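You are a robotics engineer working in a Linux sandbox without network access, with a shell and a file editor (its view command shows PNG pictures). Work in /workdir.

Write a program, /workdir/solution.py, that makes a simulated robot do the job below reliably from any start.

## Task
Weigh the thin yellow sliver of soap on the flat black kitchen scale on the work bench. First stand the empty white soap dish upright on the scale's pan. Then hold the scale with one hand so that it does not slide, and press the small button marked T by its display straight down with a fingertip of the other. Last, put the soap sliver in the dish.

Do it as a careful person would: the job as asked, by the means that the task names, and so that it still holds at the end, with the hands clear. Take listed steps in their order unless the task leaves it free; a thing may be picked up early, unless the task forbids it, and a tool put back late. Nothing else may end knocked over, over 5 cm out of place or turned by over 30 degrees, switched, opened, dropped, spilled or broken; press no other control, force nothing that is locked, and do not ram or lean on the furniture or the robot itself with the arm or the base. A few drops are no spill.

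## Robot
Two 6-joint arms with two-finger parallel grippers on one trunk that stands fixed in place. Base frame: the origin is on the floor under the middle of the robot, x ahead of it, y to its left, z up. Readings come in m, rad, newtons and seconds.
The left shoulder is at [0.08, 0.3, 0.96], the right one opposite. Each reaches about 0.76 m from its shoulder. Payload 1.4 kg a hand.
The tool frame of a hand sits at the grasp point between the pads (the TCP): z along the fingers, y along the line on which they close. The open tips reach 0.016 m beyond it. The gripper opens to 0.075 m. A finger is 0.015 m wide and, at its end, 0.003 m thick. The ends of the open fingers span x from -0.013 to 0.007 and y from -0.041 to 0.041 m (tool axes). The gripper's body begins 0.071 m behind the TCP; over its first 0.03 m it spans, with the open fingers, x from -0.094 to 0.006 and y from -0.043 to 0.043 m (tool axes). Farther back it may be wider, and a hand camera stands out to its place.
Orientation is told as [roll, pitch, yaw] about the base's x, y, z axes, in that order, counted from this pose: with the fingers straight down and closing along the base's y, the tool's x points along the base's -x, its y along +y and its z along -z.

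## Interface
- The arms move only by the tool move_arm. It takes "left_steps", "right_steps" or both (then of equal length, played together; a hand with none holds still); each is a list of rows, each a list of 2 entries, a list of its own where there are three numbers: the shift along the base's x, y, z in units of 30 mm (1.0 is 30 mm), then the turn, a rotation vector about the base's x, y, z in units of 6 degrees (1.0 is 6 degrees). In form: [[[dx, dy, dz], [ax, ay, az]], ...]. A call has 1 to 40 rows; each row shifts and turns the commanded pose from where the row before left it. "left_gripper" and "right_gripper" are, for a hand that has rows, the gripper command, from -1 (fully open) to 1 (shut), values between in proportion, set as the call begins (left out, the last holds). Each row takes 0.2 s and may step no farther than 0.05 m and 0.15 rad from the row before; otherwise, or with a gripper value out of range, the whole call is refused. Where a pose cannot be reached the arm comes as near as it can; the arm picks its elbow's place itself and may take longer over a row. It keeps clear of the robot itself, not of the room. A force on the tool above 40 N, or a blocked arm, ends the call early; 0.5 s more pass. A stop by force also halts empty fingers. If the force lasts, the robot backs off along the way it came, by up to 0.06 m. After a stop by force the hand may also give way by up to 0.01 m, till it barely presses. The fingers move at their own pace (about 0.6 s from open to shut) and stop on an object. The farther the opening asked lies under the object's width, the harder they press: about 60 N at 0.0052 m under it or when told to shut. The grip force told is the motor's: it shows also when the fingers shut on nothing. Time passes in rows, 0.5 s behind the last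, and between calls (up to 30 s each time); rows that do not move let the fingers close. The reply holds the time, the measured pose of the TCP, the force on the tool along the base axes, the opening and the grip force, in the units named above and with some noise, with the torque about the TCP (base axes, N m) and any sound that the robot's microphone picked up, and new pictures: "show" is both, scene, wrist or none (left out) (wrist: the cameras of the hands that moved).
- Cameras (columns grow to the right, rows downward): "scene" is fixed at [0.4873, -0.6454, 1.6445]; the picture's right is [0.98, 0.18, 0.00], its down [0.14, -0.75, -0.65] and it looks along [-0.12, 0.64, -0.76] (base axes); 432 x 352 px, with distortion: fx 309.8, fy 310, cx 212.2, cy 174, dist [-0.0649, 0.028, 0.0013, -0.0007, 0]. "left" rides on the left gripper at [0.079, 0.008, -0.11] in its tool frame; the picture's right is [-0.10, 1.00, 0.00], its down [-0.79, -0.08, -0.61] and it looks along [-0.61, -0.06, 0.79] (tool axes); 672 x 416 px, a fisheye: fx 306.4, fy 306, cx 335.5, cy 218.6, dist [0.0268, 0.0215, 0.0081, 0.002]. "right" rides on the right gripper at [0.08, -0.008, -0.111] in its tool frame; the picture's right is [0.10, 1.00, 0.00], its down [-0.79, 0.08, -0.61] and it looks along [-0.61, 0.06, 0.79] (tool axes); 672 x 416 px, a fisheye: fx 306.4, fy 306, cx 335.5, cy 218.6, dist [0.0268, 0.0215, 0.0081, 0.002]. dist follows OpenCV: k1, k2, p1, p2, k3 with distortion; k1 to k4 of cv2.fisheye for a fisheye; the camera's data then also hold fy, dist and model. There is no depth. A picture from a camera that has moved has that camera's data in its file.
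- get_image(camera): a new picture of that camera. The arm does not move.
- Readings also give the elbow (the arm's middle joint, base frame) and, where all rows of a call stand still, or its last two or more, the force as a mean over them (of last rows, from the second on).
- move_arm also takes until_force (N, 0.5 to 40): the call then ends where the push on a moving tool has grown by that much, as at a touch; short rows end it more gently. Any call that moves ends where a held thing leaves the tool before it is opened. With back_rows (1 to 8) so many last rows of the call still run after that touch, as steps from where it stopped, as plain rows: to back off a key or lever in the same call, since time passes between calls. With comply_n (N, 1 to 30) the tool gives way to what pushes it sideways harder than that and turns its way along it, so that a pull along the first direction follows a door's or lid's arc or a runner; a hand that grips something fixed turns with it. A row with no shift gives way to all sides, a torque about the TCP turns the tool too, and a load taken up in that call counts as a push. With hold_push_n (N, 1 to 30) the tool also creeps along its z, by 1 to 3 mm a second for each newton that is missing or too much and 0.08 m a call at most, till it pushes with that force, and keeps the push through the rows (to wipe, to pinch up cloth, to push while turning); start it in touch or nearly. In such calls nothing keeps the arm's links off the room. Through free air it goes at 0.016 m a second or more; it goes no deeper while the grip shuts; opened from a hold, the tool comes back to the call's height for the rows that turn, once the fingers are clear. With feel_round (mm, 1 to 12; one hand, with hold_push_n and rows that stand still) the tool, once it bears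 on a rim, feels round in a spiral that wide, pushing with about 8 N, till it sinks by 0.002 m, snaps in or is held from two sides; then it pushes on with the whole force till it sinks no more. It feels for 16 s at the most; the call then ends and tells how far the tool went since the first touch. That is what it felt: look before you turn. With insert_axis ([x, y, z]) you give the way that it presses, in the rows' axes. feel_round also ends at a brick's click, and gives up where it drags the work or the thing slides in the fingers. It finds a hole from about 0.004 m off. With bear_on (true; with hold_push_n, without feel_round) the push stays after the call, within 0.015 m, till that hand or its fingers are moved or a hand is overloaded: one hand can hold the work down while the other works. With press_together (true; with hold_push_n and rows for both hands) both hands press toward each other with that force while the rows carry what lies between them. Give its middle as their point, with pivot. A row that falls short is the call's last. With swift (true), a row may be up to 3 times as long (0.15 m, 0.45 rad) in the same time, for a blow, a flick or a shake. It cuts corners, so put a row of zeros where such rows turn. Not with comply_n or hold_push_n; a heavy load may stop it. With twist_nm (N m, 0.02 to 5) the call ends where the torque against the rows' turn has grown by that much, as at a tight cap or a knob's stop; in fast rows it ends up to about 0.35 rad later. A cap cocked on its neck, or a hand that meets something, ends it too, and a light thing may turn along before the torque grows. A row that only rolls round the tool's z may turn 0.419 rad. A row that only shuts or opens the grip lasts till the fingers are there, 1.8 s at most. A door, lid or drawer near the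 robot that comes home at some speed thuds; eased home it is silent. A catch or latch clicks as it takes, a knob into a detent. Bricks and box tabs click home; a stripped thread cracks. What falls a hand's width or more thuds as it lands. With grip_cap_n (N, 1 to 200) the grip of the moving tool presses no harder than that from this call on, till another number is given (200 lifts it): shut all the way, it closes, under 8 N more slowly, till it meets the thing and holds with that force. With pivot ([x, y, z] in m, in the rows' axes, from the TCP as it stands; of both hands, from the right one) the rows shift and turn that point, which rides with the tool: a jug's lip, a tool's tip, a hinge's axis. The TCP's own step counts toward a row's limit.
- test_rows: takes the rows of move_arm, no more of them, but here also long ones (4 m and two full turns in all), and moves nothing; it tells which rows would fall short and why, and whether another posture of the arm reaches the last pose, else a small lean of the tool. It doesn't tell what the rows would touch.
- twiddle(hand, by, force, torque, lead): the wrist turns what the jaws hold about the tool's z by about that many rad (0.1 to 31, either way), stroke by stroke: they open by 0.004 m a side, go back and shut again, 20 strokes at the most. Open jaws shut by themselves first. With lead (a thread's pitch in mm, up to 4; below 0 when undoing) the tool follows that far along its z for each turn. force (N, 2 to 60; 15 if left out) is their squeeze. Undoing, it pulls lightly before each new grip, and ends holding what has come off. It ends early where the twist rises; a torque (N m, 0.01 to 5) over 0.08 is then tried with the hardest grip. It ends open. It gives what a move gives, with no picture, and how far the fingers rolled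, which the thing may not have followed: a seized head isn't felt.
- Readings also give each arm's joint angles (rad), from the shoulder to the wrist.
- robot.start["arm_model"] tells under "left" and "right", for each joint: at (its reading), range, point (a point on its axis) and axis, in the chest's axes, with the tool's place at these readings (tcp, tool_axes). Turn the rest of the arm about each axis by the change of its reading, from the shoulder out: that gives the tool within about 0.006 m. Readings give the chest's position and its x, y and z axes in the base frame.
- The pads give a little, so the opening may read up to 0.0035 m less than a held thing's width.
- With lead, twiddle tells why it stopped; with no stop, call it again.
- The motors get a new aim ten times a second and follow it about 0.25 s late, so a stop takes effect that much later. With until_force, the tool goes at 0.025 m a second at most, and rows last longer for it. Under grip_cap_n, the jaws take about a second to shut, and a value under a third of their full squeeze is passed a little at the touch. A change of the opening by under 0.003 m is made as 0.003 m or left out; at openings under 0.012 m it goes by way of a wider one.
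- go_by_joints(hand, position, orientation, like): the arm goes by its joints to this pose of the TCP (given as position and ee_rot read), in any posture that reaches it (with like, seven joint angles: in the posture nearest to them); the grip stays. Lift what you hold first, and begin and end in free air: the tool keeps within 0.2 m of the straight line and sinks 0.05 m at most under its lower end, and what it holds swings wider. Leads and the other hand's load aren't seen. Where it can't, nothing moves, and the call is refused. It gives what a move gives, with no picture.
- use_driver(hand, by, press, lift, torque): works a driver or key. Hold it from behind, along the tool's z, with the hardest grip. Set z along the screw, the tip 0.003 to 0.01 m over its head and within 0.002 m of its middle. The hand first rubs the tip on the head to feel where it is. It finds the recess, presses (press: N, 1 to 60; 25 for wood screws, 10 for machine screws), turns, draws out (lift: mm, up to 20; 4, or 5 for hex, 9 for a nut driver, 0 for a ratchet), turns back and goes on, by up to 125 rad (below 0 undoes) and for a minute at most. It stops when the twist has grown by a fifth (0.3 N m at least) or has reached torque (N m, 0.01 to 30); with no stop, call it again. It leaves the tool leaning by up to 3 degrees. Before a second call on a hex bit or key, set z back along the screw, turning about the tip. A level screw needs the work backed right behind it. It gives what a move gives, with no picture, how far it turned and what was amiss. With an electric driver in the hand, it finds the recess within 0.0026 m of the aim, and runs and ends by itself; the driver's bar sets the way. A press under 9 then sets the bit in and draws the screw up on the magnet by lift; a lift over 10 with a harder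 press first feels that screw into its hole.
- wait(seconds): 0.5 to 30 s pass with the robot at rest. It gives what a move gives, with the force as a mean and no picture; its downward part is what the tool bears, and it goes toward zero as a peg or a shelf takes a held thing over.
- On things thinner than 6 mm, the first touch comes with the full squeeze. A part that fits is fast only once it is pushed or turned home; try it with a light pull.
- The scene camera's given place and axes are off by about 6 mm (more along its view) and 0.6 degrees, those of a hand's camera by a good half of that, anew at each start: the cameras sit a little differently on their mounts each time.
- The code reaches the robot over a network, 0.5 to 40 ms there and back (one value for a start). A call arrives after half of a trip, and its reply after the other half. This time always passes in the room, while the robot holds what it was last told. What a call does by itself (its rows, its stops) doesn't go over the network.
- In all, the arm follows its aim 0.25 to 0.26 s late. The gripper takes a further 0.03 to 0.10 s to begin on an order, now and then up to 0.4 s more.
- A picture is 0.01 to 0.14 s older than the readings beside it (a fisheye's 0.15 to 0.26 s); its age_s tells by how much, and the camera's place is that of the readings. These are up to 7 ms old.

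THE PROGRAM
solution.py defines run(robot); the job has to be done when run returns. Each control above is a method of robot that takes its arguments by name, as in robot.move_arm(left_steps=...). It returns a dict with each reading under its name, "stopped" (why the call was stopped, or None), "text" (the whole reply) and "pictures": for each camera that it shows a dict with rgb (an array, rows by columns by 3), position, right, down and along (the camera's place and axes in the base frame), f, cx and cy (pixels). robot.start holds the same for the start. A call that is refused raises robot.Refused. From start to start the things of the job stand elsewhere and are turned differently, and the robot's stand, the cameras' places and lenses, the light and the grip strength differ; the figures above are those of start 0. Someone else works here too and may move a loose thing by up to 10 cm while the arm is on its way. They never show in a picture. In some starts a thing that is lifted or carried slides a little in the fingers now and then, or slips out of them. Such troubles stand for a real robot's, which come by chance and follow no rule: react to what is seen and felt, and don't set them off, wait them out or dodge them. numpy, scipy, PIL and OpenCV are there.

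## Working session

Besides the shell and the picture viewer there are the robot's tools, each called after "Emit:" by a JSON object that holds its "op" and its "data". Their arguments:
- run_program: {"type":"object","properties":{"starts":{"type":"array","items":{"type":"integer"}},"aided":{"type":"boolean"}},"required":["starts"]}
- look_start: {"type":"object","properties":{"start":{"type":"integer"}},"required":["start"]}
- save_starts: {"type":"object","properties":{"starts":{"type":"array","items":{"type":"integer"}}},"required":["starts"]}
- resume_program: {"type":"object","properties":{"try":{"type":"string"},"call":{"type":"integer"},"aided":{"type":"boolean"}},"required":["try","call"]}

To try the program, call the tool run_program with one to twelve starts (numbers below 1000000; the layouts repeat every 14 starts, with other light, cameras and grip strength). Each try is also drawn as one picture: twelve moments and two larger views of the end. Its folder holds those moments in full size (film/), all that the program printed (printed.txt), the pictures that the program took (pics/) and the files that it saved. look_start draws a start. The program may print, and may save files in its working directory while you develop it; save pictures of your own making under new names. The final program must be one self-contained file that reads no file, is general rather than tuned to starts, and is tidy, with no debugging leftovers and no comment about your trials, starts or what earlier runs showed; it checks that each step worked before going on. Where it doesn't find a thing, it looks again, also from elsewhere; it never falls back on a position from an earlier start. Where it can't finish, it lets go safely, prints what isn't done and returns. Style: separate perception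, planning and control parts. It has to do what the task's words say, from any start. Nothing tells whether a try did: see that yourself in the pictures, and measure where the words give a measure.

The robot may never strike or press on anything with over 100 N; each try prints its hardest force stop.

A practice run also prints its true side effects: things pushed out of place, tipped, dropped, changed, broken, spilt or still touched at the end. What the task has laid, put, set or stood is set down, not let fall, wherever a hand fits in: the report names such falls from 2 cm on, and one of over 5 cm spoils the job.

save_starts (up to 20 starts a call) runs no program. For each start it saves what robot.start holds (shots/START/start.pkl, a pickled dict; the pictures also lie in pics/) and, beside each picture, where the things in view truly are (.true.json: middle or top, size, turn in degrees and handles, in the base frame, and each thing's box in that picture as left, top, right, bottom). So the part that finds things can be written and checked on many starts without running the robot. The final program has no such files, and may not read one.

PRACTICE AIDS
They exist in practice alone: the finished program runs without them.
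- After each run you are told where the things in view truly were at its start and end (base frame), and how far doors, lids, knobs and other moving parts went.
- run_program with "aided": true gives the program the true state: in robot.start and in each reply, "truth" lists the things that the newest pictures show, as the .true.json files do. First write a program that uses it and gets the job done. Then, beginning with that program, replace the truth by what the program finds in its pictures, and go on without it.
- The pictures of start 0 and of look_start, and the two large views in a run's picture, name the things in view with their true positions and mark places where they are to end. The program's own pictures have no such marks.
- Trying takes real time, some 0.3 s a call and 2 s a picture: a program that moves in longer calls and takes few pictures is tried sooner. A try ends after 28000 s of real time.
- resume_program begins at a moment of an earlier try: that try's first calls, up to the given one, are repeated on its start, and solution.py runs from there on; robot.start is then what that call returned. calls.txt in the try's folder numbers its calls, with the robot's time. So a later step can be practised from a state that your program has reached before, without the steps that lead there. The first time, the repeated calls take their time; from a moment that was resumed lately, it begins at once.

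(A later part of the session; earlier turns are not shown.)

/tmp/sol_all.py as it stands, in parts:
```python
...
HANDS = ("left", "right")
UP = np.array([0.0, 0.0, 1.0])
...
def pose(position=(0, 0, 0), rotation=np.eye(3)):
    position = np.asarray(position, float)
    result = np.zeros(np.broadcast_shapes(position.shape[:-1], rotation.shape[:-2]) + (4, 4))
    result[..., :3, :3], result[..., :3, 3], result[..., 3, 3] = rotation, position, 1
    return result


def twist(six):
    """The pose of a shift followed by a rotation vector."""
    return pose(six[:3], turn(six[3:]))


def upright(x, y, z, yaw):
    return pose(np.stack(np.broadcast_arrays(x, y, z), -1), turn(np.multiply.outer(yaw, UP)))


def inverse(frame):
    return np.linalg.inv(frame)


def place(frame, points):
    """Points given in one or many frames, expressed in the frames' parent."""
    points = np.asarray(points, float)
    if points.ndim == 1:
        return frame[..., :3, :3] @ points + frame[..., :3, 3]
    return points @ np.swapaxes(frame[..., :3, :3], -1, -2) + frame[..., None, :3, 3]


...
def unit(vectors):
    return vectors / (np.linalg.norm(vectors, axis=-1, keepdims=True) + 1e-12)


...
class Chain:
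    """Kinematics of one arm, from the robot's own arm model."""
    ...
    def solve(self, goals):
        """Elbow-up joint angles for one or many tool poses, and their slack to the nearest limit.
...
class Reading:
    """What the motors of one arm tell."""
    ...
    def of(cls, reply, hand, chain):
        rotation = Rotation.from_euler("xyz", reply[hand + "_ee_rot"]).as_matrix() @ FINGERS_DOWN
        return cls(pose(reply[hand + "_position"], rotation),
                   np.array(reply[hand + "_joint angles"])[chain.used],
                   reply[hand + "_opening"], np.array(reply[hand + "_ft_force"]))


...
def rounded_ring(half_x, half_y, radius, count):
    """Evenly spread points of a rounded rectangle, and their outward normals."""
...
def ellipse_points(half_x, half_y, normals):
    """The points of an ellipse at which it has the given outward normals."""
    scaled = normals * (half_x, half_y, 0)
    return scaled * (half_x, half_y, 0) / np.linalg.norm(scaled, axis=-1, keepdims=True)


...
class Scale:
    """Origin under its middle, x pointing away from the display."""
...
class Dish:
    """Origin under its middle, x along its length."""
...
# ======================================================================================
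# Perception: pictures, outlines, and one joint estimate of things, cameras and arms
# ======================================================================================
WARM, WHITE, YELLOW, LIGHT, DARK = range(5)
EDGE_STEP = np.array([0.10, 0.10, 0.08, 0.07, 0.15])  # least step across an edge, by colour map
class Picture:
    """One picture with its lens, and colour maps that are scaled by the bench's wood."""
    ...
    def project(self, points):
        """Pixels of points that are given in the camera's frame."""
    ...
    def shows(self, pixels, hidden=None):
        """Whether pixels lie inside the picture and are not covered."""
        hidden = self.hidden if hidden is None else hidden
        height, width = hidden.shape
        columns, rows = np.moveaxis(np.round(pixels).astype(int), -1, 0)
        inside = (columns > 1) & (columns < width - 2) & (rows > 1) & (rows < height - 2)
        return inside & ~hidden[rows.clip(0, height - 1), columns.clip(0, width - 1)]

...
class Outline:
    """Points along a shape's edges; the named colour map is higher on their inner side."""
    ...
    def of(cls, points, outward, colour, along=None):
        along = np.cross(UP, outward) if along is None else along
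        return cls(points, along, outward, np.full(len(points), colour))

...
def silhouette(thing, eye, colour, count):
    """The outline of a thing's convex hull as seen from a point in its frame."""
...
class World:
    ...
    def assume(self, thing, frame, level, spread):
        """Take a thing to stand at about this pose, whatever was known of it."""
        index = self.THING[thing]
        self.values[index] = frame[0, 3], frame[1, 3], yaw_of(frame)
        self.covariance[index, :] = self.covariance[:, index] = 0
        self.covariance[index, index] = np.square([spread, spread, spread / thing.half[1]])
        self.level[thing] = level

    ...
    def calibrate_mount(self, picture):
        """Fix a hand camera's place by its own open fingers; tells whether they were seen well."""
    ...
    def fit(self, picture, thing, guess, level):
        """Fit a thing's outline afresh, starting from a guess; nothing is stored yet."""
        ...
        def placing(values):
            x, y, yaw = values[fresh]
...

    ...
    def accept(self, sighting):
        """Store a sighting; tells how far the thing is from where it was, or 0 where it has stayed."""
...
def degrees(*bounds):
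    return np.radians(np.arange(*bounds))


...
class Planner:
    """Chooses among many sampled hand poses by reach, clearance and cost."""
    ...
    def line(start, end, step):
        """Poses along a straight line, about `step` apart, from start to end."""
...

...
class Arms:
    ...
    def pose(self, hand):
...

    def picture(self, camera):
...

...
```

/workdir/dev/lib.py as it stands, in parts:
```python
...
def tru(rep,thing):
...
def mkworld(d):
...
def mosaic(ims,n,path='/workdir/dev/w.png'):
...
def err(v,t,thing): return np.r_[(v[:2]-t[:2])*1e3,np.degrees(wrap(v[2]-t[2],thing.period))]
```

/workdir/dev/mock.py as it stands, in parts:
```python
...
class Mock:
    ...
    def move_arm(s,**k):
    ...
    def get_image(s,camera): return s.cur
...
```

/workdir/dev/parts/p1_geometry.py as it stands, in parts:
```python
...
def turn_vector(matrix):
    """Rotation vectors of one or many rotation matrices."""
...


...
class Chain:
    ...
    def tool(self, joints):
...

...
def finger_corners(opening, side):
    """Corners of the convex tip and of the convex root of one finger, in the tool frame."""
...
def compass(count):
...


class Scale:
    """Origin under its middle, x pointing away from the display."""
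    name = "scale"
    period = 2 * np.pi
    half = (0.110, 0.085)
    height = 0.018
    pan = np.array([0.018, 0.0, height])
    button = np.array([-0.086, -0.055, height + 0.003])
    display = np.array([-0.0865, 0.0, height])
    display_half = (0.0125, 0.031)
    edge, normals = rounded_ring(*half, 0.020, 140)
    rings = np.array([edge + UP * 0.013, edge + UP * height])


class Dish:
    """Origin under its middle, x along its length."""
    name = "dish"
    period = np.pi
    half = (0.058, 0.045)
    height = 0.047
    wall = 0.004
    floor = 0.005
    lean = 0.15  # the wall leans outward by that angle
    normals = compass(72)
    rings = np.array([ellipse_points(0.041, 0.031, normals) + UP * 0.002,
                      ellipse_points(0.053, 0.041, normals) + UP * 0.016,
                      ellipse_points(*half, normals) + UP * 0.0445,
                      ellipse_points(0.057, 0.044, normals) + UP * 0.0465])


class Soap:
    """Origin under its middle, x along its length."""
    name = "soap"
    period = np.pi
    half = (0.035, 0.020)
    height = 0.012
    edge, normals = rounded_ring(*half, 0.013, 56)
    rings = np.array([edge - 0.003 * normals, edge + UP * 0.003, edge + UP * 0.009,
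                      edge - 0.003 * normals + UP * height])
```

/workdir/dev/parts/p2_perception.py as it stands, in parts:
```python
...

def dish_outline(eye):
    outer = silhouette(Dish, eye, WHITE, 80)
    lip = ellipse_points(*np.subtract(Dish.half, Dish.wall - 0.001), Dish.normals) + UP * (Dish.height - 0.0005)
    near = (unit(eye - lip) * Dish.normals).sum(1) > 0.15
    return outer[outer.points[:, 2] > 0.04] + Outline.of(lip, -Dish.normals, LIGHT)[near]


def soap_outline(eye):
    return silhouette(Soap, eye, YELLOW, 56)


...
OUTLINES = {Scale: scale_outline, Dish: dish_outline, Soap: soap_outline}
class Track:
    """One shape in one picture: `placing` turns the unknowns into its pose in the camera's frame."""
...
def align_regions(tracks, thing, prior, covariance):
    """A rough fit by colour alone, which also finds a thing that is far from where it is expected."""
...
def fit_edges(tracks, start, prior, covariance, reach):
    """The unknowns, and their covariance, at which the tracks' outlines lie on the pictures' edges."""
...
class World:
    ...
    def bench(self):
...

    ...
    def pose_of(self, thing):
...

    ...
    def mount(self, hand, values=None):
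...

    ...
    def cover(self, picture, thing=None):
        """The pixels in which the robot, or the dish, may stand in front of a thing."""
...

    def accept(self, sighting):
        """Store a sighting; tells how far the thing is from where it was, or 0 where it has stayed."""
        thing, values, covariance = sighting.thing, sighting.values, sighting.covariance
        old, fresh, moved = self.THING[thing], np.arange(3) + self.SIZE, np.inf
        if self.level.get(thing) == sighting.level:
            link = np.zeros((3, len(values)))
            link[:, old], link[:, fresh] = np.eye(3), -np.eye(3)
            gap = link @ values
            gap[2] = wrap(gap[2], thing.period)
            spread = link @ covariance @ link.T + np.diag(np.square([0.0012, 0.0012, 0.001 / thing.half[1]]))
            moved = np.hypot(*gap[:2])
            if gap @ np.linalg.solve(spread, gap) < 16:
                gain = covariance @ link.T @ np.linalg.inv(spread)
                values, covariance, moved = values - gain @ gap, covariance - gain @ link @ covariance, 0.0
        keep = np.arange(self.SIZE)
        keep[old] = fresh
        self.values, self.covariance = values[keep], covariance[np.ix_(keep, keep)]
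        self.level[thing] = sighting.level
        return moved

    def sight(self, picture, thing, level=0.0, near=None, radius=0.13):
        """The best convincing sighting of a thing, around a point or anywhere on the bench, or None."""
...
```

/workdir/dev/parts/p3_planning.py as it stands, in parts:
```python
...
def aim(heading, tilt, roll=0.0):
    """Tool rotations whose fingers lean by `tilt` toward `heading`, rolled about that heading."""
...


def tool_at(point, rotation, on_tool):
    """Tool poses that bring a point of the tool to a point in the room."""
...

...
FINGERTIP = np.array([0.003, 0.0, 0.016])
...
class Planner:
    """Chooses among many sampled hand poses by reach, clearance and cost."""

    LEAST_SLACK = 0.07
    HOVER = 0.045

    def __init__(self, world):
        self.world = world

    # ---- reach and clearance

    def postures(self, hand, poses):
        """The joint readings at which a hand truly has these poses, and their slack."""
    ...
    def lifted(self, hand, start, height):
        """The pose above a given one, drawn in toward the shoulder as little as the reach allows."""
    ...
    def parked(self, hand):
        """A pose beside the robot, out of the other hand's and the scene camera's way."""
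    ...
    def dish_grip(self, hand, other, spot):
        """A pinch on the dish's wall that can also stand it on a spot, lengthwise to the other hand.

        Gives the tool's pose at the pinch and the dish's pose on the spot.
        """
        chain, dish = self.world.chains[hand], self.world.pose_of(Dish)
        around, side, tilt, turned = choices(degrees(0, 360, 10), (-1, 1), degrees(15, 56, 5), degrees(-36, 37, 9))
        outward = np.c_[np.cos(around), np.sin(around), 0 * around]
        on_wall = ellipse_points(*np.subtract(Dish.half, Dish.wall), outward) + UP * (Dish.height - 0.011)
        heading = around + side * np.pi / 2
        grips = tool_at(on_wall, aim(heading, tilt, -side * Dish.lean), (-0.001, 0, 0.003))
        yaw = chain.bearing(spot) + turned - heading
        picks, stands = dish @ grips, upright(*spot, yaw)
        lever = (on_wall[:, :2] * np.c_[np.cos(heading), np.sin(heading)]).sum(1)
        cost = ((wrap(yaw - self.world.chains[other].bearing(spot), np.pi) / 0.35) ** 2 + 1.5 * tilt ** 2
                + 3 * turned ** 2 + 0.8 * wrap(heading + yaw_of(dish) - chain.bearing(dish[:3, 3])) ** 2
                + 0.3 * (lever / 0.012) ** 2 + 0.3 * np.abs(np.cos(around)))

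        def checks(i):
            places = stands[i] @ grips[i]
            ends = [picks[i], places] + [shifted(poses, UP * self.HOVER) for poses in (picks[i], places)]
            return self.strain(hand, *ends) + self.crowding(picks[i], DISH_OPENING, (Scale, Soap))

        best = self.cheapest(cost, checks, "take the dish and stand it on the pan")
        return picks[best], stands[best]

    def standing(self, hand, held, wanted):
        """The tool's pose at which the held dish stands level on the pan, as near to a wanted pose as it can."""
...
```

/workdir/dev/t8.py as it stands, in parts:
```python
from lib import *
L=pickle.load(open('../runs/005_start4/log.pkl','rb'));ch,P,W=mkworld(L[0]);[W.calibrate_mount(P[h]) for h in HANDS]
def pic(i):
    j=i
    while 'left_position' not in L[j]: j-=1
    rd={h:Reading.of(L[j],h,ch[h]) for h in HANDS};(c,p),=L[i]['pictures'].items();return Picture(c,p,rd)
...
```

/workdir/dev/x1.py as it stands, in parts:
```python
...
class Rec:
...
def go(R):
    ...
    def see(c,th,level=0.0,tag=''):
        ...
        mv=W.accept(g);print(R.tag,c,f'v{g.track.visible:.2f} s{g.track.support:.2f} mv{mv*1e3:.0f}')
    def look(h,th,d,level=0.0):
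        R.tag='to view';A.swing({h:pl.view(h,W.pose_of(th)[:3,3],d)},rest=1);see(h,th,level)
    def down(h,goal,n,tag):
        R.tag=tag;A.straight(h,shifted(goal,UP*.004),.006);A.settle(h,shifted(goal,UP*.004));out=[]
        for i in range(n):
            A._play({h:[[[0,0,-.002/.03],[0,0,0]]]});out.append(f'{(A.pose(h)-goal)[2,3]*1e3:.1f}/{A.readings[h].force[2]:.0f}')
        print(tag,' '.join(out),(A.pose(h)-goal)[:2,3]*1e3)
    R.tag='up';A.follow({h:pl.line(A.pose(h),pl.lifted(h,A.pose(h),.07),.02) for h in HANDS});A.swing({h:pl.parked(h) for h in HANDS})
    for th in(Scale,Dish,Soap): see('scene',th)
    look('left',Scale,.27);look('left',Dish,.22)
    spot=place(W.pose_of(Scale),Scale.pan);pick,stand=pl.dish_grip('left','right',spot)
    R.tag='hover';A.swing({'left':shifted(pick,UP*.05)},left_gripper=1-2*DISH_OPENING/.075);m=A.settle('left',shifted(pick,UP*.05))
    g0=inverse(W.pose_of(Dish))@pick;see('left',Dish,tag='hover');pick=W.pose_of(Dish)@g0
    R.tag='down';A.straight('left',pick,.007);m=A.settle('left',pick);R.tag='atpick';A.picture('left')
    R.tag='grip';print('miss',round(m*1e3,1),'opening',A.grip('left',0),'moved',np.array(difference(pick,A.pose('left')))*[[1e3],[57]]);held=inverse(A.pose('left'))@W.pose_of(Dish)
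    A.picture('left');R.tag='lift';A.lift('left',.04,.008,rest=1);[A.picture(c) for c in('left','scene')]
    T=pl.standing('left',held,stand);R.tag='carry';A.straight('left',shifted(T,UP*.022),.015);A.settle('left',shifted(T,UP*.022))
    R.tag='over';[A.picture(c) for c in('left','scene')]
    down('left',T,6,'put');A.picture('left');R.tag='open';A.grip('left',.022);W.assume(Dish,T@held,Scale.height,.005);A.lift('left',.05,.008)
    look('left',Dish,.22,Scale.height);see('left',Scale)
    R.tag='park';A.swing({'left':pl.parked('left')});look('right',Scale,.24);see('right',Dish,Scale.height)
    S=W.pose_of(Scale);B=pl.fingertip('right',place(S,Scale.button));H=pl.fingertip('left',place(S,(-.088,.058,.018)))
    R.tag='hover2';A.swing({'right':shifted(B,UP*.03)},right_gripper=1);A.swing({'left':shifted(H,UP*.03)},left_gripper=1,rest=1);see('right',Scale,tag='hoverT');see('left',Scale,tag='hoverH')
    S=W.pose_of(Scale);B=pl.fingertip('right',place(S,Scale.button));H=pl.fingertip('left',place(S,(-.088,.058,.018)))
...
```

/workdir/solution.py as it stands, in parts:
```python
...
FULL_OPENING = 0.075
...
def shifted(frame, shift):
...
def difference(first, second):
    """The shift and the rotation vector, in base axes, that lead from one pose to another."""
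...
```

View /workdir/dev/w.png

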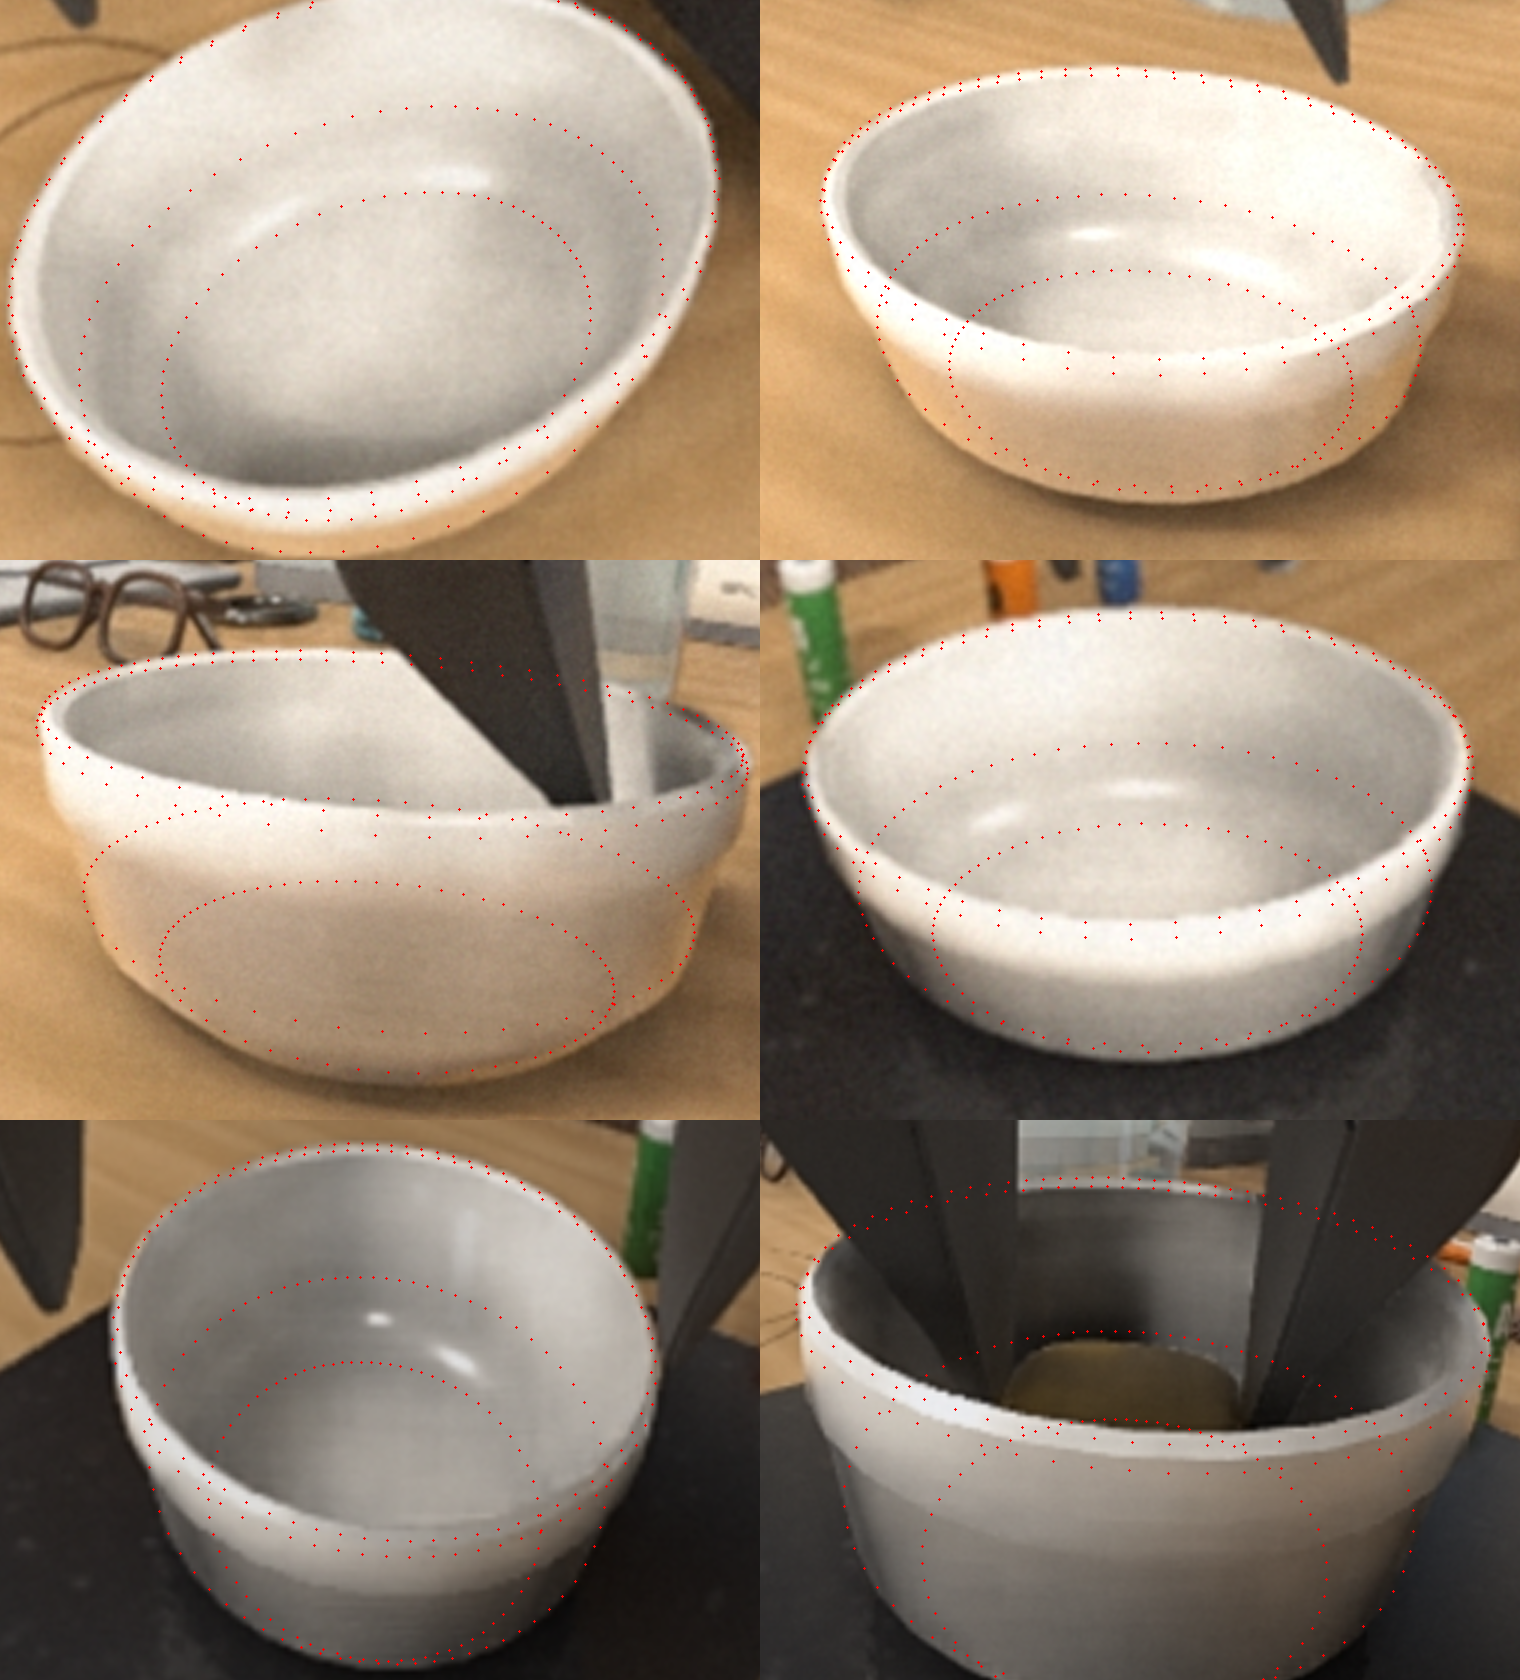

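```bash
cd /workdir/dev; cat > t9.py <<'E'
from lib import *
import sol_all
from scipy.optimize import least_squares
V=[]
def collect(L,idx):
    ch,P,W=mkworld(L[0]);[W.calibrate_mount(P[h]) for h in HANDS]
    t=tru(L[0],Scale);W.assume(Scale,upright(*t[:2],0,t[2]),0.0,1e-4);W.covariance[30,30]=1e-8;ts=t
    for i in idx:
        j=i
        while 'left_position' not in L[j]: j-=1
        rd={h:Reading.of(L[j],h,ch[h]) for h in HANDS}
        for c,p in (L[i].get('pictures') or {}).items():
            if c=='scene': continue
            p=Picture(c,p,rd);t=tru(L[i],Dish)
            if t is None: continue
            lv=Scale.height if np.hypot(*(t-ts)[:2])<.05 else 0.0
            W.assume(Dish,upright(*t[:2],0,t[2]),lv,1e-4)
            g=W.fit(p,Scale,W.values[31:34],0.0)
            if g.track.support<.8 or g.track.visible<.55: continue
            W.accept(g);fs=g.track.placing(g.values)
            d=W.fit(p,Dish,t,lv)
            if d.track.visible<.6 or d.track.support<.7 or np.linalg.norm(d.track.placing(d.values)[:3,3])>.4: continue
            V.append(dict(p=p,cam=fs@inverse(upright(*ts[:2],0,ts[2])),S=upright(*ts[:2],0,ts[2]),D=upright(*t[:2],lv,t[2]),hs=g.track.hidden,hd=d.track.hidden,fs=fs,fd=d.track.placing(d.values),lv=lv))
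collect(pickle.load(open('../runs/005_start4/log.pkl','rb')),(7,9,12,15,43,47,52,88,110,114,118))
for s in(4,7,8,14): L=pickle.load(open(f'../runs/004_start{s}/log.pkl','rb'));collect(L,range(2,len(L)))
print(len(V),sum(v['lv']>0 for v in V))
names='dx dhx dhy zlow  a b z ch  lipw lipz  bz  a2 b2 z2  a3 b3 z3'.split()
x0=np.array([-.0865,.0125,.031,.013, .058,.045,.047,.001, .003,.0465, .035, .053,.041,.016, .041,.031,.002])
def outl(x,kind,eye,low):
    if kind=='S':
        Scale.rings=np.array([Scale.edge+UP*x[3],Scale.edge+UP*.018]);pts,o=rounded_ring(x[1],x[2],.0005,44)
        return silhouette(Scale,eye,WARM,140)+Outline.of(pts+(x[0],0,.018),o,LIGHT)
    n=Dish.normals;E=lambda a,b,z:ellipse_points(a,b,n)+UP*z
    Dish.rings=np.array([E(*x[14:17]),E(*x[11:14]),E(x[4],x[5],x[10]),E(x[4],x[5],x[6]-.001),E(x[4]-.001,x[5]-.001,x[6])])
    o=silhouette(Dish,eye,LIGHT if 0 else WHITE,100);lip=E(x[4]-x[8],x[5]-x[8],x[6])
    return o+Outline.of(lip,-n,LIGHT)
def edges(v,kind,fr,x,reach):
    p=v['p'];eye=inverse(fr)[:3,3];o=outl(x,kind,eye,0);keep=np.ones(len(o.points),bool)
    if kind=='D':
        keep[100:]=(unit(eye-o.points[100:])*Dish.normals).sum(1)>.15
        if v['lv']==0: keep[:100]=o.points[:100,2]>.04
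        else: o.maps[:100][o.points[:100,2]<.03]=LIGHT
    px=lambda q:p.project(place(fr,q));h=px(o.points);nn=unit(px(o.points+.0005*o.along)-h)[:,::-1]*(1,-1);nn*=np.sign(((px(o.points+.0005*o.outward)-h)*nn).sum(1))[:,None]
    m=np.arange(-reach-1.5,reach+1.6,.25);line=h[:,None]+m[:,None]*nn[:,None]
    pr=map_coordinates(p.maps,[np.broadcast_to(o.maps[:,None],line.shape[:2]),line[...,1],line[...,0]],order=1,mode='nearest')
    st=(pr[:,:-12]-pr[:,12:]+pr[:,4:-8]-pr[:,8:-4])/1.3;b=st.argmax(1);m=m[6:-6]
    keep&=p.shows(line,v['hs' if kind=='S' else 'hd']).all(1)&(st.max(1)>EDGE_STEP[o.maps])&(abs(m[b])<reach-.3)
    return keep,h+m[b][:,None]*nn,nn
x=x0.copy();sh=np.zeros((len(V),6))
for it in range(4):
    E=[{k:edges(v,k,(v['fs'] if k=='S' else v['fd']) if it==0 else twist(s)@v['cam']@v[k],x,4) for k in 'SD'} for v,s in zip(V,sh)]
    def resv(i,x,s):
        v=V[i];out=[s/np.r_[[.01]*3,[.02]*3]]
        for k in 'SD':
            fr=twist(s)@v['cam']@v[k];keep,q,nn=E[i][k];o=outl(x,k,inverse(fr)[:3,3],0)
            out.append(((v['p'].project(place(fr,o.points))-q)*nn).sum(1)[keep])
        return np.concatenate(out)
    for gn in range(3):
        H=np.eye(len(x))/.004**2;g=(x0-x)/.004**2;back=[];allr=[]
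        for i in range(len(V)):
            r=resv(i,x,sh[i]);w=1/(1+(r/(1.5 if it or gn>1 else 6))**2);allr.append(r)
            A=np.array([(resv(i,x+1e-5*e,sh[i])-r)/1e-5 for e in np.eye(len(x))]).T;B=np.array([(resv(i,x,sh[i]+1e-5*e)-r)/1e-5 for e in np.eye(6)]).T
            Bi=np.linalg.inv(B.T@(B*w[:,None]));AB=A.T@(B*w[:,None]);H+=A.T@(A*w[:,None])-AB@Bi@AB.T;g+=-A.T@(w*r)+AB@Bi@(B.T@(w*r));back.append((Bi,AB,B.T@(w*r)))
        dx=np.linalg.solve(H,g);x+=dx
        for i,(Bi,AB,br) in enumerate(back): sh[i]+=-Bi@(br+AB.T@dx)
    print(np.median(abs(np.concatenate(allr))).round(2),{n:round(a*1e3,1) for n,a in zip(names,x.tolist())})
E
time OMP_NUM_THREADS=1 python3 t9.py
```

```text
29 3
0.35 {'dx': -86.4, 'dhx': 12.3, 'dhy': 30.5, 'zlow': 13.1, 'a': 57.9, 'b': 46.5, 'z': 48.6, 'ch': 1.0, 'lipw': 1.5, 'lipz': 46.5, 'bz': 37.9, 'a2': 59.3, 'b2': 41.3, 'z2': 19.1, 'a3': 42.5, 'b3': 37.6, 'z3': 2.9}
0.31 {'dx': -86.3, 'dhx': 12.3, 'dhy': 30.5, 'zlow': 13.5, 'a': 57.9, 'b': 46.4, 'z': 48.6, 'ch': 1.0, 'lipw': 1.6, 'lipz': 46.5, 'bz': 34.7, 'a2': 56.7, 'b2': 41.0, 'z2': 16.7, 'a3': 46.5, 'b3': 39.3, 'z3': 6.8}
0.3 {'dx': -86.1, 'dhx': 12.3, 'dhy': 30.5, 'zlow': 13.9, 'a': 57.6, 'b': 46.3, 'z': 48.6, 'ch': 1.0, 'lipw': 1.5, 'lipz': 46.5, 'bz': 36.9, 'a2': 57.4, 'b2': 41.0, 'z2': 17.5, 'a3': 42.1, 'b3': 38.7, 'z3': 2.9}
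0.29 {'dx': -86.1, 'dhx': 12.3, 'dhy': 30.5, 'zlow': 14.0, 'a': 57.6, 'b': 46.4, 'z': 48.4, 'ch': 1.0, 'lipw': 1.7, 'lipz': 46.5, 'bz': 38.6, 'a2': 55.6, 'b2': 41.1, 'z2': 15.8, 'a3': 43.9, 'b3': 39.0, 'z3': 4.6}
real	0m39.786s
user	0m39.097s
sys	0m1.072s
```

```bash
cd /workdir/dev; python3 - <<'E'
p='parts/p1_geometry.py';s=open(p).read()
a=s.index('class Dish:');b=s.index('class Soap:')
s=s[:a]+'''class Dish:
    """Origin under its middle, x along its length."""
    name = "dish"
    period = np.pi
    half = (0.058, 0.046)
    height = 0.0483
    wall = 0.0045
    floor = 0.006
    normals = compass(72)
    rings = np.array([ellipse_points(0.043, 0.035, normals) + UP * 0.002,
                      ellipse_points(0.054, 0.0415, normals) + UP * 0.016,
                      ellipse_points(*half, normals) + UP * 0.037,
                      ellipse_points(*half, normals) + UP * (height - 0.001),
                      ellipse_points(0.057, 0.045, normals) + UP * height])
    lip = ellipse_points(0.056, 0.0445, normals) + UP * height


'''+s[b:]
s=s.replace("display = np.array([-0.0865, 0.0, height])","display = np.array([-0.086, 0.0, height])").replace("display_half = (0.0125, 0.031)","display_half = (0.0123, 0.0305)").replace("edge + UP * 0.013, edge","edge + UP * 0.014, edge")
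open(p,'w').write(s)
p='parts/p2_perception.py';s=open(p).read()
a=s.index('def dish_outline');b=s.index('def soap_outline')
s=s[:a]+'''def dish_outline(eye):
    """The rim alone, for the wall below it mirrors the bench."""
    outer = silhouette(Dish, eye, WHITE, 100)
    near = (unit(eye - Dish.lip) * Dish.normals).sum(1) > 0.15
    return outer[outer.points[:, 2] > 0.036] + Outline.of(Dish.lip, -Dish.normals, LIGHT)[near]


'''+s[b:]
s=s.replace('''    def accept(self, sighting):''','''    def fit_held(self, picture, thing, guess, spread):
        """Fit a held thing's pose in the tool frame; `spread` tells how far it may have slid and swung."""
        to_camera = inverse(self.mount(picture.camera))
        track = Track(picture, OUTLINES[thing], lambda values: to_camera @ twist(values) @ guess, range(6),
                      self.cover(picture))
        prior, covariance = np.zeros(6), np.diag(np.square(spread))
        values, _ = fit_edges([track], align_regions([track], thing, prior, covariance), prior, covariance, 10)
        return twist(values) @ guess, track

    def accept(self, sighting):''')
open(p,'w').write(s)
E
cat >> lib.py <<'E'
def load(run):
    L=pickle.load(open(glob.glob(f'/workdir/runs/{run}*/log.pkl')[0],'rb'));ch,P,W=mkworld(L[0]);[W.calibrate_mount(P[h]) for h in HANDS]
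    def pic(i):
        j=i
        while 'left_position' not in L[j]: j-=1
        rd={h:Reading.of(L[j],h,ch[h]) for h in HANDS};(c,p),=L[i]['pictures'].items();return Picture(c,p,rd)
    return L,ch,W,pic
def overlay(track,frame,k=2,size=(460,400)):
    p=track.picture;im=cv2.resize(p.rgb,None,fx=k,fy=k,interpolation=cv2.INTER_CUBIC);o=track.make_outline(inverse(frame)[:3,3]);px=p.project(place(frame,o.points))
    for u,v in zip(px,p.shows(px,track.hidden)): cv2.circle(im,tuple(np.round((u+.5)*k-.5).astype(int)),1,(255,0,0) if v else (0,0,255),-1)
    u=np.clip(px.mean(0)*k,0,im.shape[1::-1]).astype(int);w,h=size
    im=np.pad(im,((h,h),(w,w),(0,0)))[u[1]+h//2:u[1]+h//2+h,u[0]+w//2:u[0]+w//2+w]
    return np.ascontiguousarray(im if p.camera=='scene' else im[::-1,::-1])
def six(T): return np.r_[T[:3,3]*1e3,np.degrees(turn_vector(T[:3,:3]))]
E
cat > t10.py <<'E'
from lib import *
L,ch,W,pic=load('005');ims=[]
for i,th in((3,Scale),(4,Dish),(5,Soap),(7,Scale),(9,Dish),(12,Dish),(15,Dish)):
    g=W.sight(pic(i),th);W.accept(g);print(i,err(W.values[W.THING[th]],tru(L[0],th),th),round(g.track.support,2))
T=W.tool('left',pic(15).readings['left']);h0=inverse(T)@W.pose_of(Dish)
for i in(15,17,19,26,39):
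    p=pic(i);h,tr=W.fit_held(p,Dish,h0,[.005,.002,.005,.2,.2,.15]);D=T@h
    print(i,round(tr.visible,2),round(tr.support,2),'tool',six(h@inverse(h0)),'dishframe',six(inverse(h0)@h));ims.append(overlay(tr,inverse(W.mount('left'))@h))
for i,th,lv in((47,Scale,0),(51,Scale,0),(88,Soap,0),(90,Soap,0),(101,Soap,0)):
    if i==47: W.assume(Dish,upright(.534,-.024,0,.73),Scale.height,.003)
    g=W.sight(pic(i),th,lv);W.accept(g);print(i,err(W.values[W.THING[th]],tru(L[0],th),th),round(g.track.support,2),round(W.bench,4))
T=W.tool('right',pic(101).readings['right']);h0=inverse(T)@W.pose_of(Soap);print('tip z',place(T,finger_corners(.066,1)[0])[:,2].min(),place(T,finger_corners(.066,-1)[0])[:,2].min())
for i in(101,104,110):
    p=pic(i);h,tr=W.fit_held(p,Soap,h0,[.005,.002,.005,.05,.2,.05])
    print(i,round(tr.visible,2),round(tr.support,2),'tool',six(h@inverse(h0)),'soapframe',six(inverse(h0)@h));ims.append(overlay(tr,inverse(W.mount('right'))@h,3))
mosaic(ims,4)
E
OMP_NUM_THREADS=1 python3 t10.py
```

```text
3 [ 0.6 -0.9 -0.3] 0.82
4 [-1.4  4.4 -5.4] 0.8
5 [-2.2  0.5  1.8] 1.0
7 [-7.  -3.3 -0. ] 1.0
9 [-10.3  -0.   -2.4] 1.0
12 [-12.3   0.7  -1.7] 0.94
15 [-12.3  -0.4  -1.5] 0.86
15 0.78 0.86 tool [-0.   0.1  0.3 -0.3 -0.1 -0.1] dishframe [-0.2 -0.  -0.1  0.   0.2  0.3]
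17 0.69 0.96 tool [ 0.6 -0.2  0.2  7.2  0.2 -3.9] dishframe [ 6.6  1.8 -7.7  1.4 -8.  -1.1]
19 0.69 0.98 tool [  1.2  -0.3  -0.4  12.7  -2.1 -10.6] dishframe [ 13.8   1.6 -13.8   4.7 -16.    1.4]
26 0.69 0.94 tool [  1.3  -0.2  -0.2  12.8  -2.1 -10.2] dishframe [ 13.5   1.9 -13.8   4.7 -15.7   1.1]
39 0.68 0.98 tool [ 1.3 -0.4 -0.1 10.2 -1.8 -7.1] dishframe [ 10.4   2.  -11.    3.9 -12.    0.1]
47 [-8.1 -0.8 -0.3] 0.88 0.8579
51 [-8.7 -0.7 -0.4] 0.93 0.8584
88 [-7.3 -2.  -0.4] 1.0 0.857
90 [-6.1 -1.6 -0.8] 1.0 0.856
101 [-6.3 -0.5 -0.6] 0.82 0.8561
tip z 0.8591717858498162 0.8594250989082775
101 1.0 0.8 tool [ 0.2  0.7  0.1 -0.3 -0.1  0.1] soapframe [-0.   0.8 -0.2  0.3 -0.1  0. ]
104 0.75 0.95 tool [ 1.1 -1.3 -0.3  0.3  0.1  0.2] soapframe [-1.1 -1.4 -0.3 -0.2  0.1 -0.3]
110 0.75 0.93 tool [ 1.8 -1.2 -2.3  0.5  0.1 -0. ] soapframe [-2.8 -1.4  1.1 -0.4  0.1 -0.2]
```

View /workdir/dev/w.png

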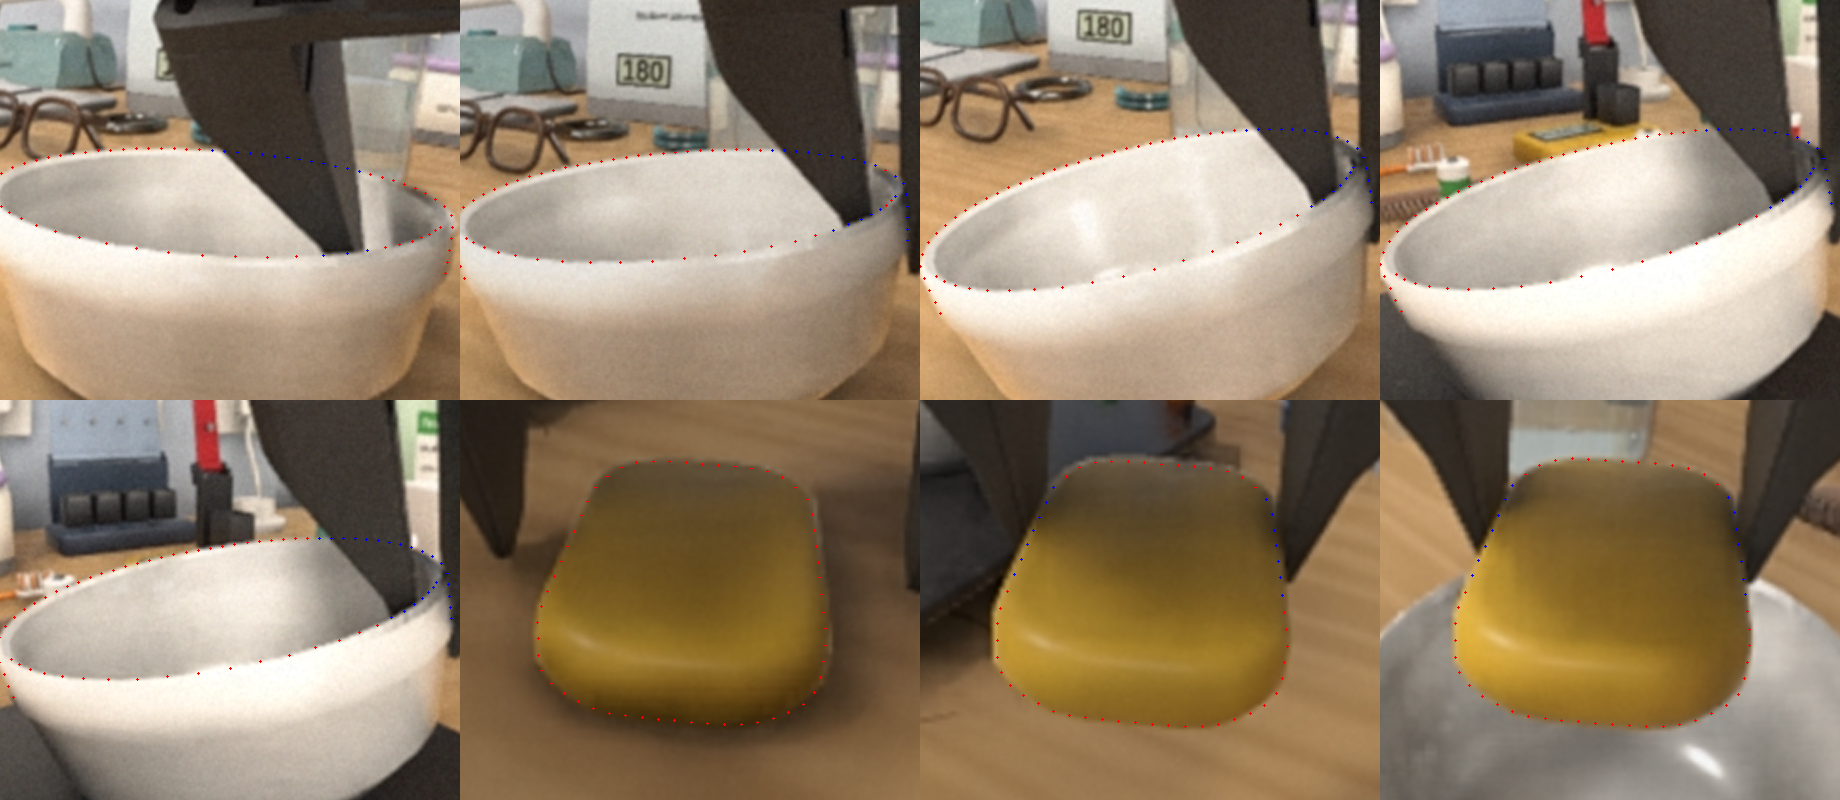

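```bash
cd /workdir/dev; cat > t11.py <<'E'
from lib import *
np.set_printoptions(precision=2)
for f in sorted(glob.glob('../runs/004_*/log.pkl')):
    L=pickle.load(open(f,'rb'));ch={h:Chain(L[0],h) for h in HANDS}
    for h in HANDS:
        X=[];Y=[];pv=None
        for a,b in zip(L,L[1:]):
            if not b['tag'].startswith(h): continue
            c0,c1=pose(*a['cmd'][h]),pose(*b['cmd'][h]);ln=Planner.line(c0,c1,.01);q=ch[h].solve(ln[[-3,-1]])[0]
            X.append(np.sign(q[1]-q[0])*(abs(q[1]-q[0])>.004));Y.append(q[1]-Reading.of(b,h,ch[h]).joints)
        X=np.array(X);Y=np.degrees(Y);out=[]
        for j in range(6):
            k=X[:,j]!=0;A=np.c_[np.ones(k.sum()),X[k,j]];c=np.linalg.lstsq(A,Y[k,j],rcond=None)[0];out.append(f'{c[0]:5.2f}{c[1]:+.2f}({(Y[k,j]-A@c).std():.2f})')
        print(f[12:19],h[0],' '.join(out))
E
OMP_NUM_THREADS=1 python3 t11.py
```

```text
start13 l -0.02+0.15(0.09) -0.19+0.67(0.66) -0.01+0.38(0.87)  0.08+0.46(0.54) -0.04+0.28(0.14) -0.19+0.41(0.12)
start13 r  0.11+0.22(0.12)  0.53+0.80(0.59) -1.35+0.81(1.46)  0.68+0.63(0.75)  0.11+0.37(0.18)  0.16+0.40(0.14)
start14 l  0.06+0.21(0.10) -0.05+0.68(0.20) -0.15+0.34(0.53)  0.18+0.30(0.28)  0.13+0.40(0.15)  0.24+0.45(0.14)
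start14 r -0.02+0.07(0.15)  0.14+0.65(0.21) -0.34+0.51(0.44)  0.19+0.43(0.29)  0.01+0.31(0.16) -0.14+0.31(0.18)
start4/ l -0.21+0.24(0.10) -0.26+0.75(0.20)  0.38+0.60(0.54) -0.44+0.54(0.52) -0.06+0.44(0.19) -0.34+0.27(0.16)
start4/ r  0.05+0.18(0.09) -0.05+0.65(0.17) -0.13+0.47(0.21)  0.01+0.51(0.14)  0.08+0.33(0.18) -0.04+0.26(0.12)
start7/ l  0.07+0.13(0.09)  0.00+0.77(0.23) -0.12+0.47(0.37)  0.20+0.23(0.23) -0.02+0.21(0.17)  0.09+0.33(0.09)
start7/ r  0.01+0.11(0.10) -0.15+0.55(0.25)  0.32+0.37(0.35) -0.24+0.26(0.30) -0.05+0.20(0.17) -0.08+0.31(0.18)
start8/ l  0.04+0.16(0.12)  0.14+0.69(0.30) -0.28+0.59(0.38)  0.19+0.49(0.28)  0.09+0.36(0.15)  0.15+0.21(0.16)
start8/ r -0.00+0.20(0.08) -0.00+0.73(0.49) -0.10+0.54(0.89)  0.06+0.35(0.47)  0.06+0.45(0.12) -0.10+0.42(0.09)
```

```bash
cd /workdir/dev; cat > parts/p4_control.py <<'E'
# ======================================================================================
# Control: true hand poses to rows, closed loops on the readings, touch and grip
# ======================================================================================

ROW_SHIFT, ROW_TURN, ROWS_PER_CALL = 0.03, np.radians(6), 40
STILL = [[0.0, 0.0, 0.0], [0.0, 0.0, 0.0]]
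FRICTION_LAG = np.radians([0.13, 0.55, 0.4, 0.3, 0.25, 0.25])  # by which each joint trails its command


class Stopped(Exception):
    """A move ended before its last row."""


class Arms:
    """Moves the hands through true poses; every move starts from where the readings put the hand."""

    def __init__(self, robot, world, planner):
        self.robot, self.world, self.planner = robot, world, planner
        self.command, self.drag = {}, {}
        self._take(robot.start)
        for hand in HANDS:
            self._lose_command(hand)

    def _take(self, reply):
        self.reply = reply
        self.readings = {hand: Reading.of(reply, hand, self.world.chains[hand]) for hand in HANDS}

    def _lose_command(self, hand):
        self.command[hand], self.drag[hand] = self.readings[hand].joints, np.zeros(6)

    def pose(self, hand):
        return self.world.tool(hand, self.readings[hand])

    def picture(self, camera):
        return Picture(camera, self.robot.get_image(camera=camera)["pictures"][camera], self.readings)

    def heard(self, sound):
        return sound in str(self.reply.get("heard", ""))

    # ---- rows

    def _rows(self, hand, commands):
        poses = self.world.chains[hand].tool(np.array([self.command[hand], *commands]))
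        rows = []
        for shift, rotation in zip(*difference(poses[:-1], poses[1:])):
            parts = int(max(np.linalg.norm(shift) / 0.048, np.linalg.norm(rotation) / 0.145)) + 1
            rows += parts * [[(shift / parts / ROW_SHIFT).tolist(), (rotation / parts / ROW_TURN).tolist()]]
        return rows

    def _play(self, commands, rest=0, **options):
        """Take one or both hands through lists of joint commands."""
        rows = {hand: self._rows(hand, own) for hand, own in commands.items()}
        count = max(map(len, rows.values())) + rest
        for first in range(0, count, ROWS_PER_CALL):
            steps = {hand + "_steps": (own + [STILL] * (count - len(own)))[first:first + ROWS_PER_CALL]
                     for hand, own in rows.items()}
            self._take(self.robot.move_arm(**steps, **options))
            reason = self.reply["stopped"] or next((key for key in self.reply if "out of reach" in key), None)
            if reason:
                for hand in commands:
                    self._lose_command(hand)
                raise Stopped(reason)
        self.command.update({hand: own[-1] for hand, own in commands.items() if len(own)})

    def _commands(self, hand, path):
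        """Joint commands for a path that starts at the hand's pose, with the joints' friction made up for."""
        commands = [self.command[hand]]
        for step in np.diff(self.planner.postures(hand, path)[0], axis=0):
            drag = np.clip(self.drag[hand] + 4 * step, -FRICTION_LAG, FRICTION_LAG)
            commands.append(commands[-1] + step + drag - self.drag[hand])
            self.drag[hand] = drag
        return commands[1:]

    # ---- moves through free air

    def follow(self, paths, **options):
        self._play({hand: self._commands(hand, path) for hand, path in paths.items()}, **options)

    def straight(self, hand, goal, step=0.015, **options):
        self.follow({hand: self.planner.line(self.pose(hand), goal, step)}, **options)

    def swing(self, goals, **options):
        self.follow({hand: self.planner.swing(hand, self.pose(hand), goal) for hand, goal in goals.items()}, **options)

    def lift(self, hand, height, step=0.012, **options):
        self.straight(hand, self.planner.lifted(hand, self.pose(hand), height), step, **options)

    def settle(self, hand, goal, within=0.0015, tries=4):
        """Work off what load and friction leave between a hand and its goal; tells what is left."""
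        for attempt in range(tries + 1):
            shift, rotation = difference(self.pose(hand), goal)
            miss = max(np.linalg.norm(shift), 0.08 * np.linalg.norm(rotation))
            if miss < within or attempt == tries or np.linalg.norm(self.lead(hand)) > 0.025:
                return miss
            self.straight(hand, goal, 0.005)

    # ---- touch and grip

    def lead(self, hand):
        """How far the command lies beyond the hand."""
        return self.world.chains[hand].tool(self.command[hand])[:3, 3] - self.readings[hand].tool[:3, 3]

    def sink(self, hand, depth, **options):
        """Lower the command straight down; tells how far the hand followed."""
        before = self.pose(hand)
        self.straight(hand, shifted(before, -UP * depth), 0.004, **options)
        return before[2, 3] - self.pose(hand)[2, 3]

    def touch_down(self, hand, farthest):
        """Lower a hand in small steps till it stops following; tells whether it did so within a depth."""
        start, shortfall = self.pose(hand)[2, 3], 0.0
        while start - self.pose(hand)[2, 3] < farthest:
            shortfall = max(0.0, shortfall + 0.0022 - self.sink(hand, 0.003))
            if shortfall > 0.0045:
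                return True
        return False

    def relax(self, hand):
        """Draw the command back to where the hand is, so that it no longer presses."""
        self.drag[hand] = np.zeros(6)
        self._play({hand: np.linspace(self.command[hand], self.readings[hand].joints, 3)[1:]})

    def grip(self, hand, opening, force=200):
        self._play({hand: []}, rest=3, **{hand + "_gripper": 1 - 2 * opening / FULL_OPENING}, grip_cap_n=force)
        return self.readings[hand].opening


E
sed -i 's/aim(heading, tilt, -side \* Dish.lean)/aim(heading, tilt, side * self.PINCH_ROLL)/; s/    HOVER = 0.045/    HOVER = 0.045\n    PINCH_ROLL = 0.09  # with this roll of the hand the pinched dish hangs about level/' parts/p3_planning.py
python3 - <<'E'
s=open('x1.py').read()
a=s.index("    def down(");b=s.index("    R.tag='up'")
s=s[:a]+'''    def down(h,goal,tag,far=.016):
        R.tag=tag;A.straight(h,shifted(goal,UP*.007),.006);m=A.settle(h,shifted(goal,UP*.007),.002,2);n=len(R.log);ok=A.touch_down(h,far)
        print(tag,f'settle{m*1e3:.1f}',ok,[(round(d[h+'_position'][2]*1e3,1),d[h+'_ft_force'][2]) for d in R.log[n-1:]],(A.pose(h)-goal)[:3,3]*1e3)
'''+s[b:]
a=s.index("    A.picture('left');R.tag='lift'")
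s=s[:a]+'''    R.tag='lift';up=pl.lifted('left',A.pose('left'),.035);A.straight('left',up,.008);print('lift',A.settle('left',up,.004,2),A.lead('left')*1e3)
    h2,tr=W.fit_held(A.picture('left'),Dish,held,[.005,.002,.005,.2,.2,.15]);print('swung',np.degrees(turn_vector((inverse(held)@h2)[:3,:3])),tr.support);held=h2
    T=pl.standing('left',held,stand);R.tag='carry';A.straight('left',shifted(T,UP*.018),.015);print('over',A.settle('left',shifted(T,UP*.018),.003,2))
    R.tag='over';A.picture('left')
    down('left',T,'put');A.picture('left');A.relax('left');R.tag='open';A.grip('left',.024);W.assume(Dish,T@held,Scale.height,.005);A.lift('left',.05,.008)
    R.tag='park';A.swing({'left':pl.parked('left')},left_gripper=1);look('right',Scale,.24);see('right',Dish,Scale.height)
    S=W.pose_of(Scale);rng=np.random.default_rng(0);out=[]
    def row(h,T):
        c=ch[h].tool(np.array([A.command[h],pl.postures(h,T)[0]]));s,r=difference(c[0],c[1]);return [(s/.03).tolist(),(r/ROW_TURN).tolist()]
    while len(out)<120:
        H=tool_at(place(S,(-.09,.06,.018)),aim(np.radians(rng.uniform(-90,0)),np.radians(rng.uniform(15,55))),FINGERTIP)
        B=tool_at(place(S,Scale.button)+UP*rng.choice([0,.03]),aim(np.radians(rng.uniform(-20,70)),np.radians(rng.uniform(0,20))),FINGERTIP)
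        if min(pl.postures('left',H)[1],pl.postures('right',B)[1])<.1: continue
        rep=R.r.test_rows(left_steps=[row('left',H)],right_steps=[row('right',B)])
        if len(out)<2: print(rep)
        out.append((pl.postures('left',H)[0],pl.postures('right',B)[0],rep['text']))
    pickle.dump(out,open('pairs.pkl','wb'))
    for i,pt in enumerate([(-.09,.06,.018),(-.03,.074,.018)]):
        H=tool_at(place(S,pt),aim(-1.0,.7),FINGERTIP);R.tag='hover2'
        if i==0: A.swing({'right':shifted(A.pose('right'),(-.05,-.05,0))},right_gripper=1);A.swing({'left':shifted(H,UP*.03)})
        else: A.straight('left',shifted(H,UP*.03))
        see('left',Scale,tag='hoverH');S=W.pose_of(Scale);H=tool_at(place(S,pt),aim(-1.0,.7),FINGERTIP)
        down('left',H,'hold');A.picture('right');o=[]
        for k in range(5): A.sink('left',.005,rest=2);o.append((A.reply['left_mean force'],(A.pose('left')-H)[:3,3]*1e3))
        print(o);A.picture('right');A.relax('left');A.lift('left',.03)
'''
open('x2.py','w').write(s)
E
cat parts/p[1-4]_*.py x2.py > ../solution.py; cd ..; python3 -c "import solution"
```

```text
(no output)
```

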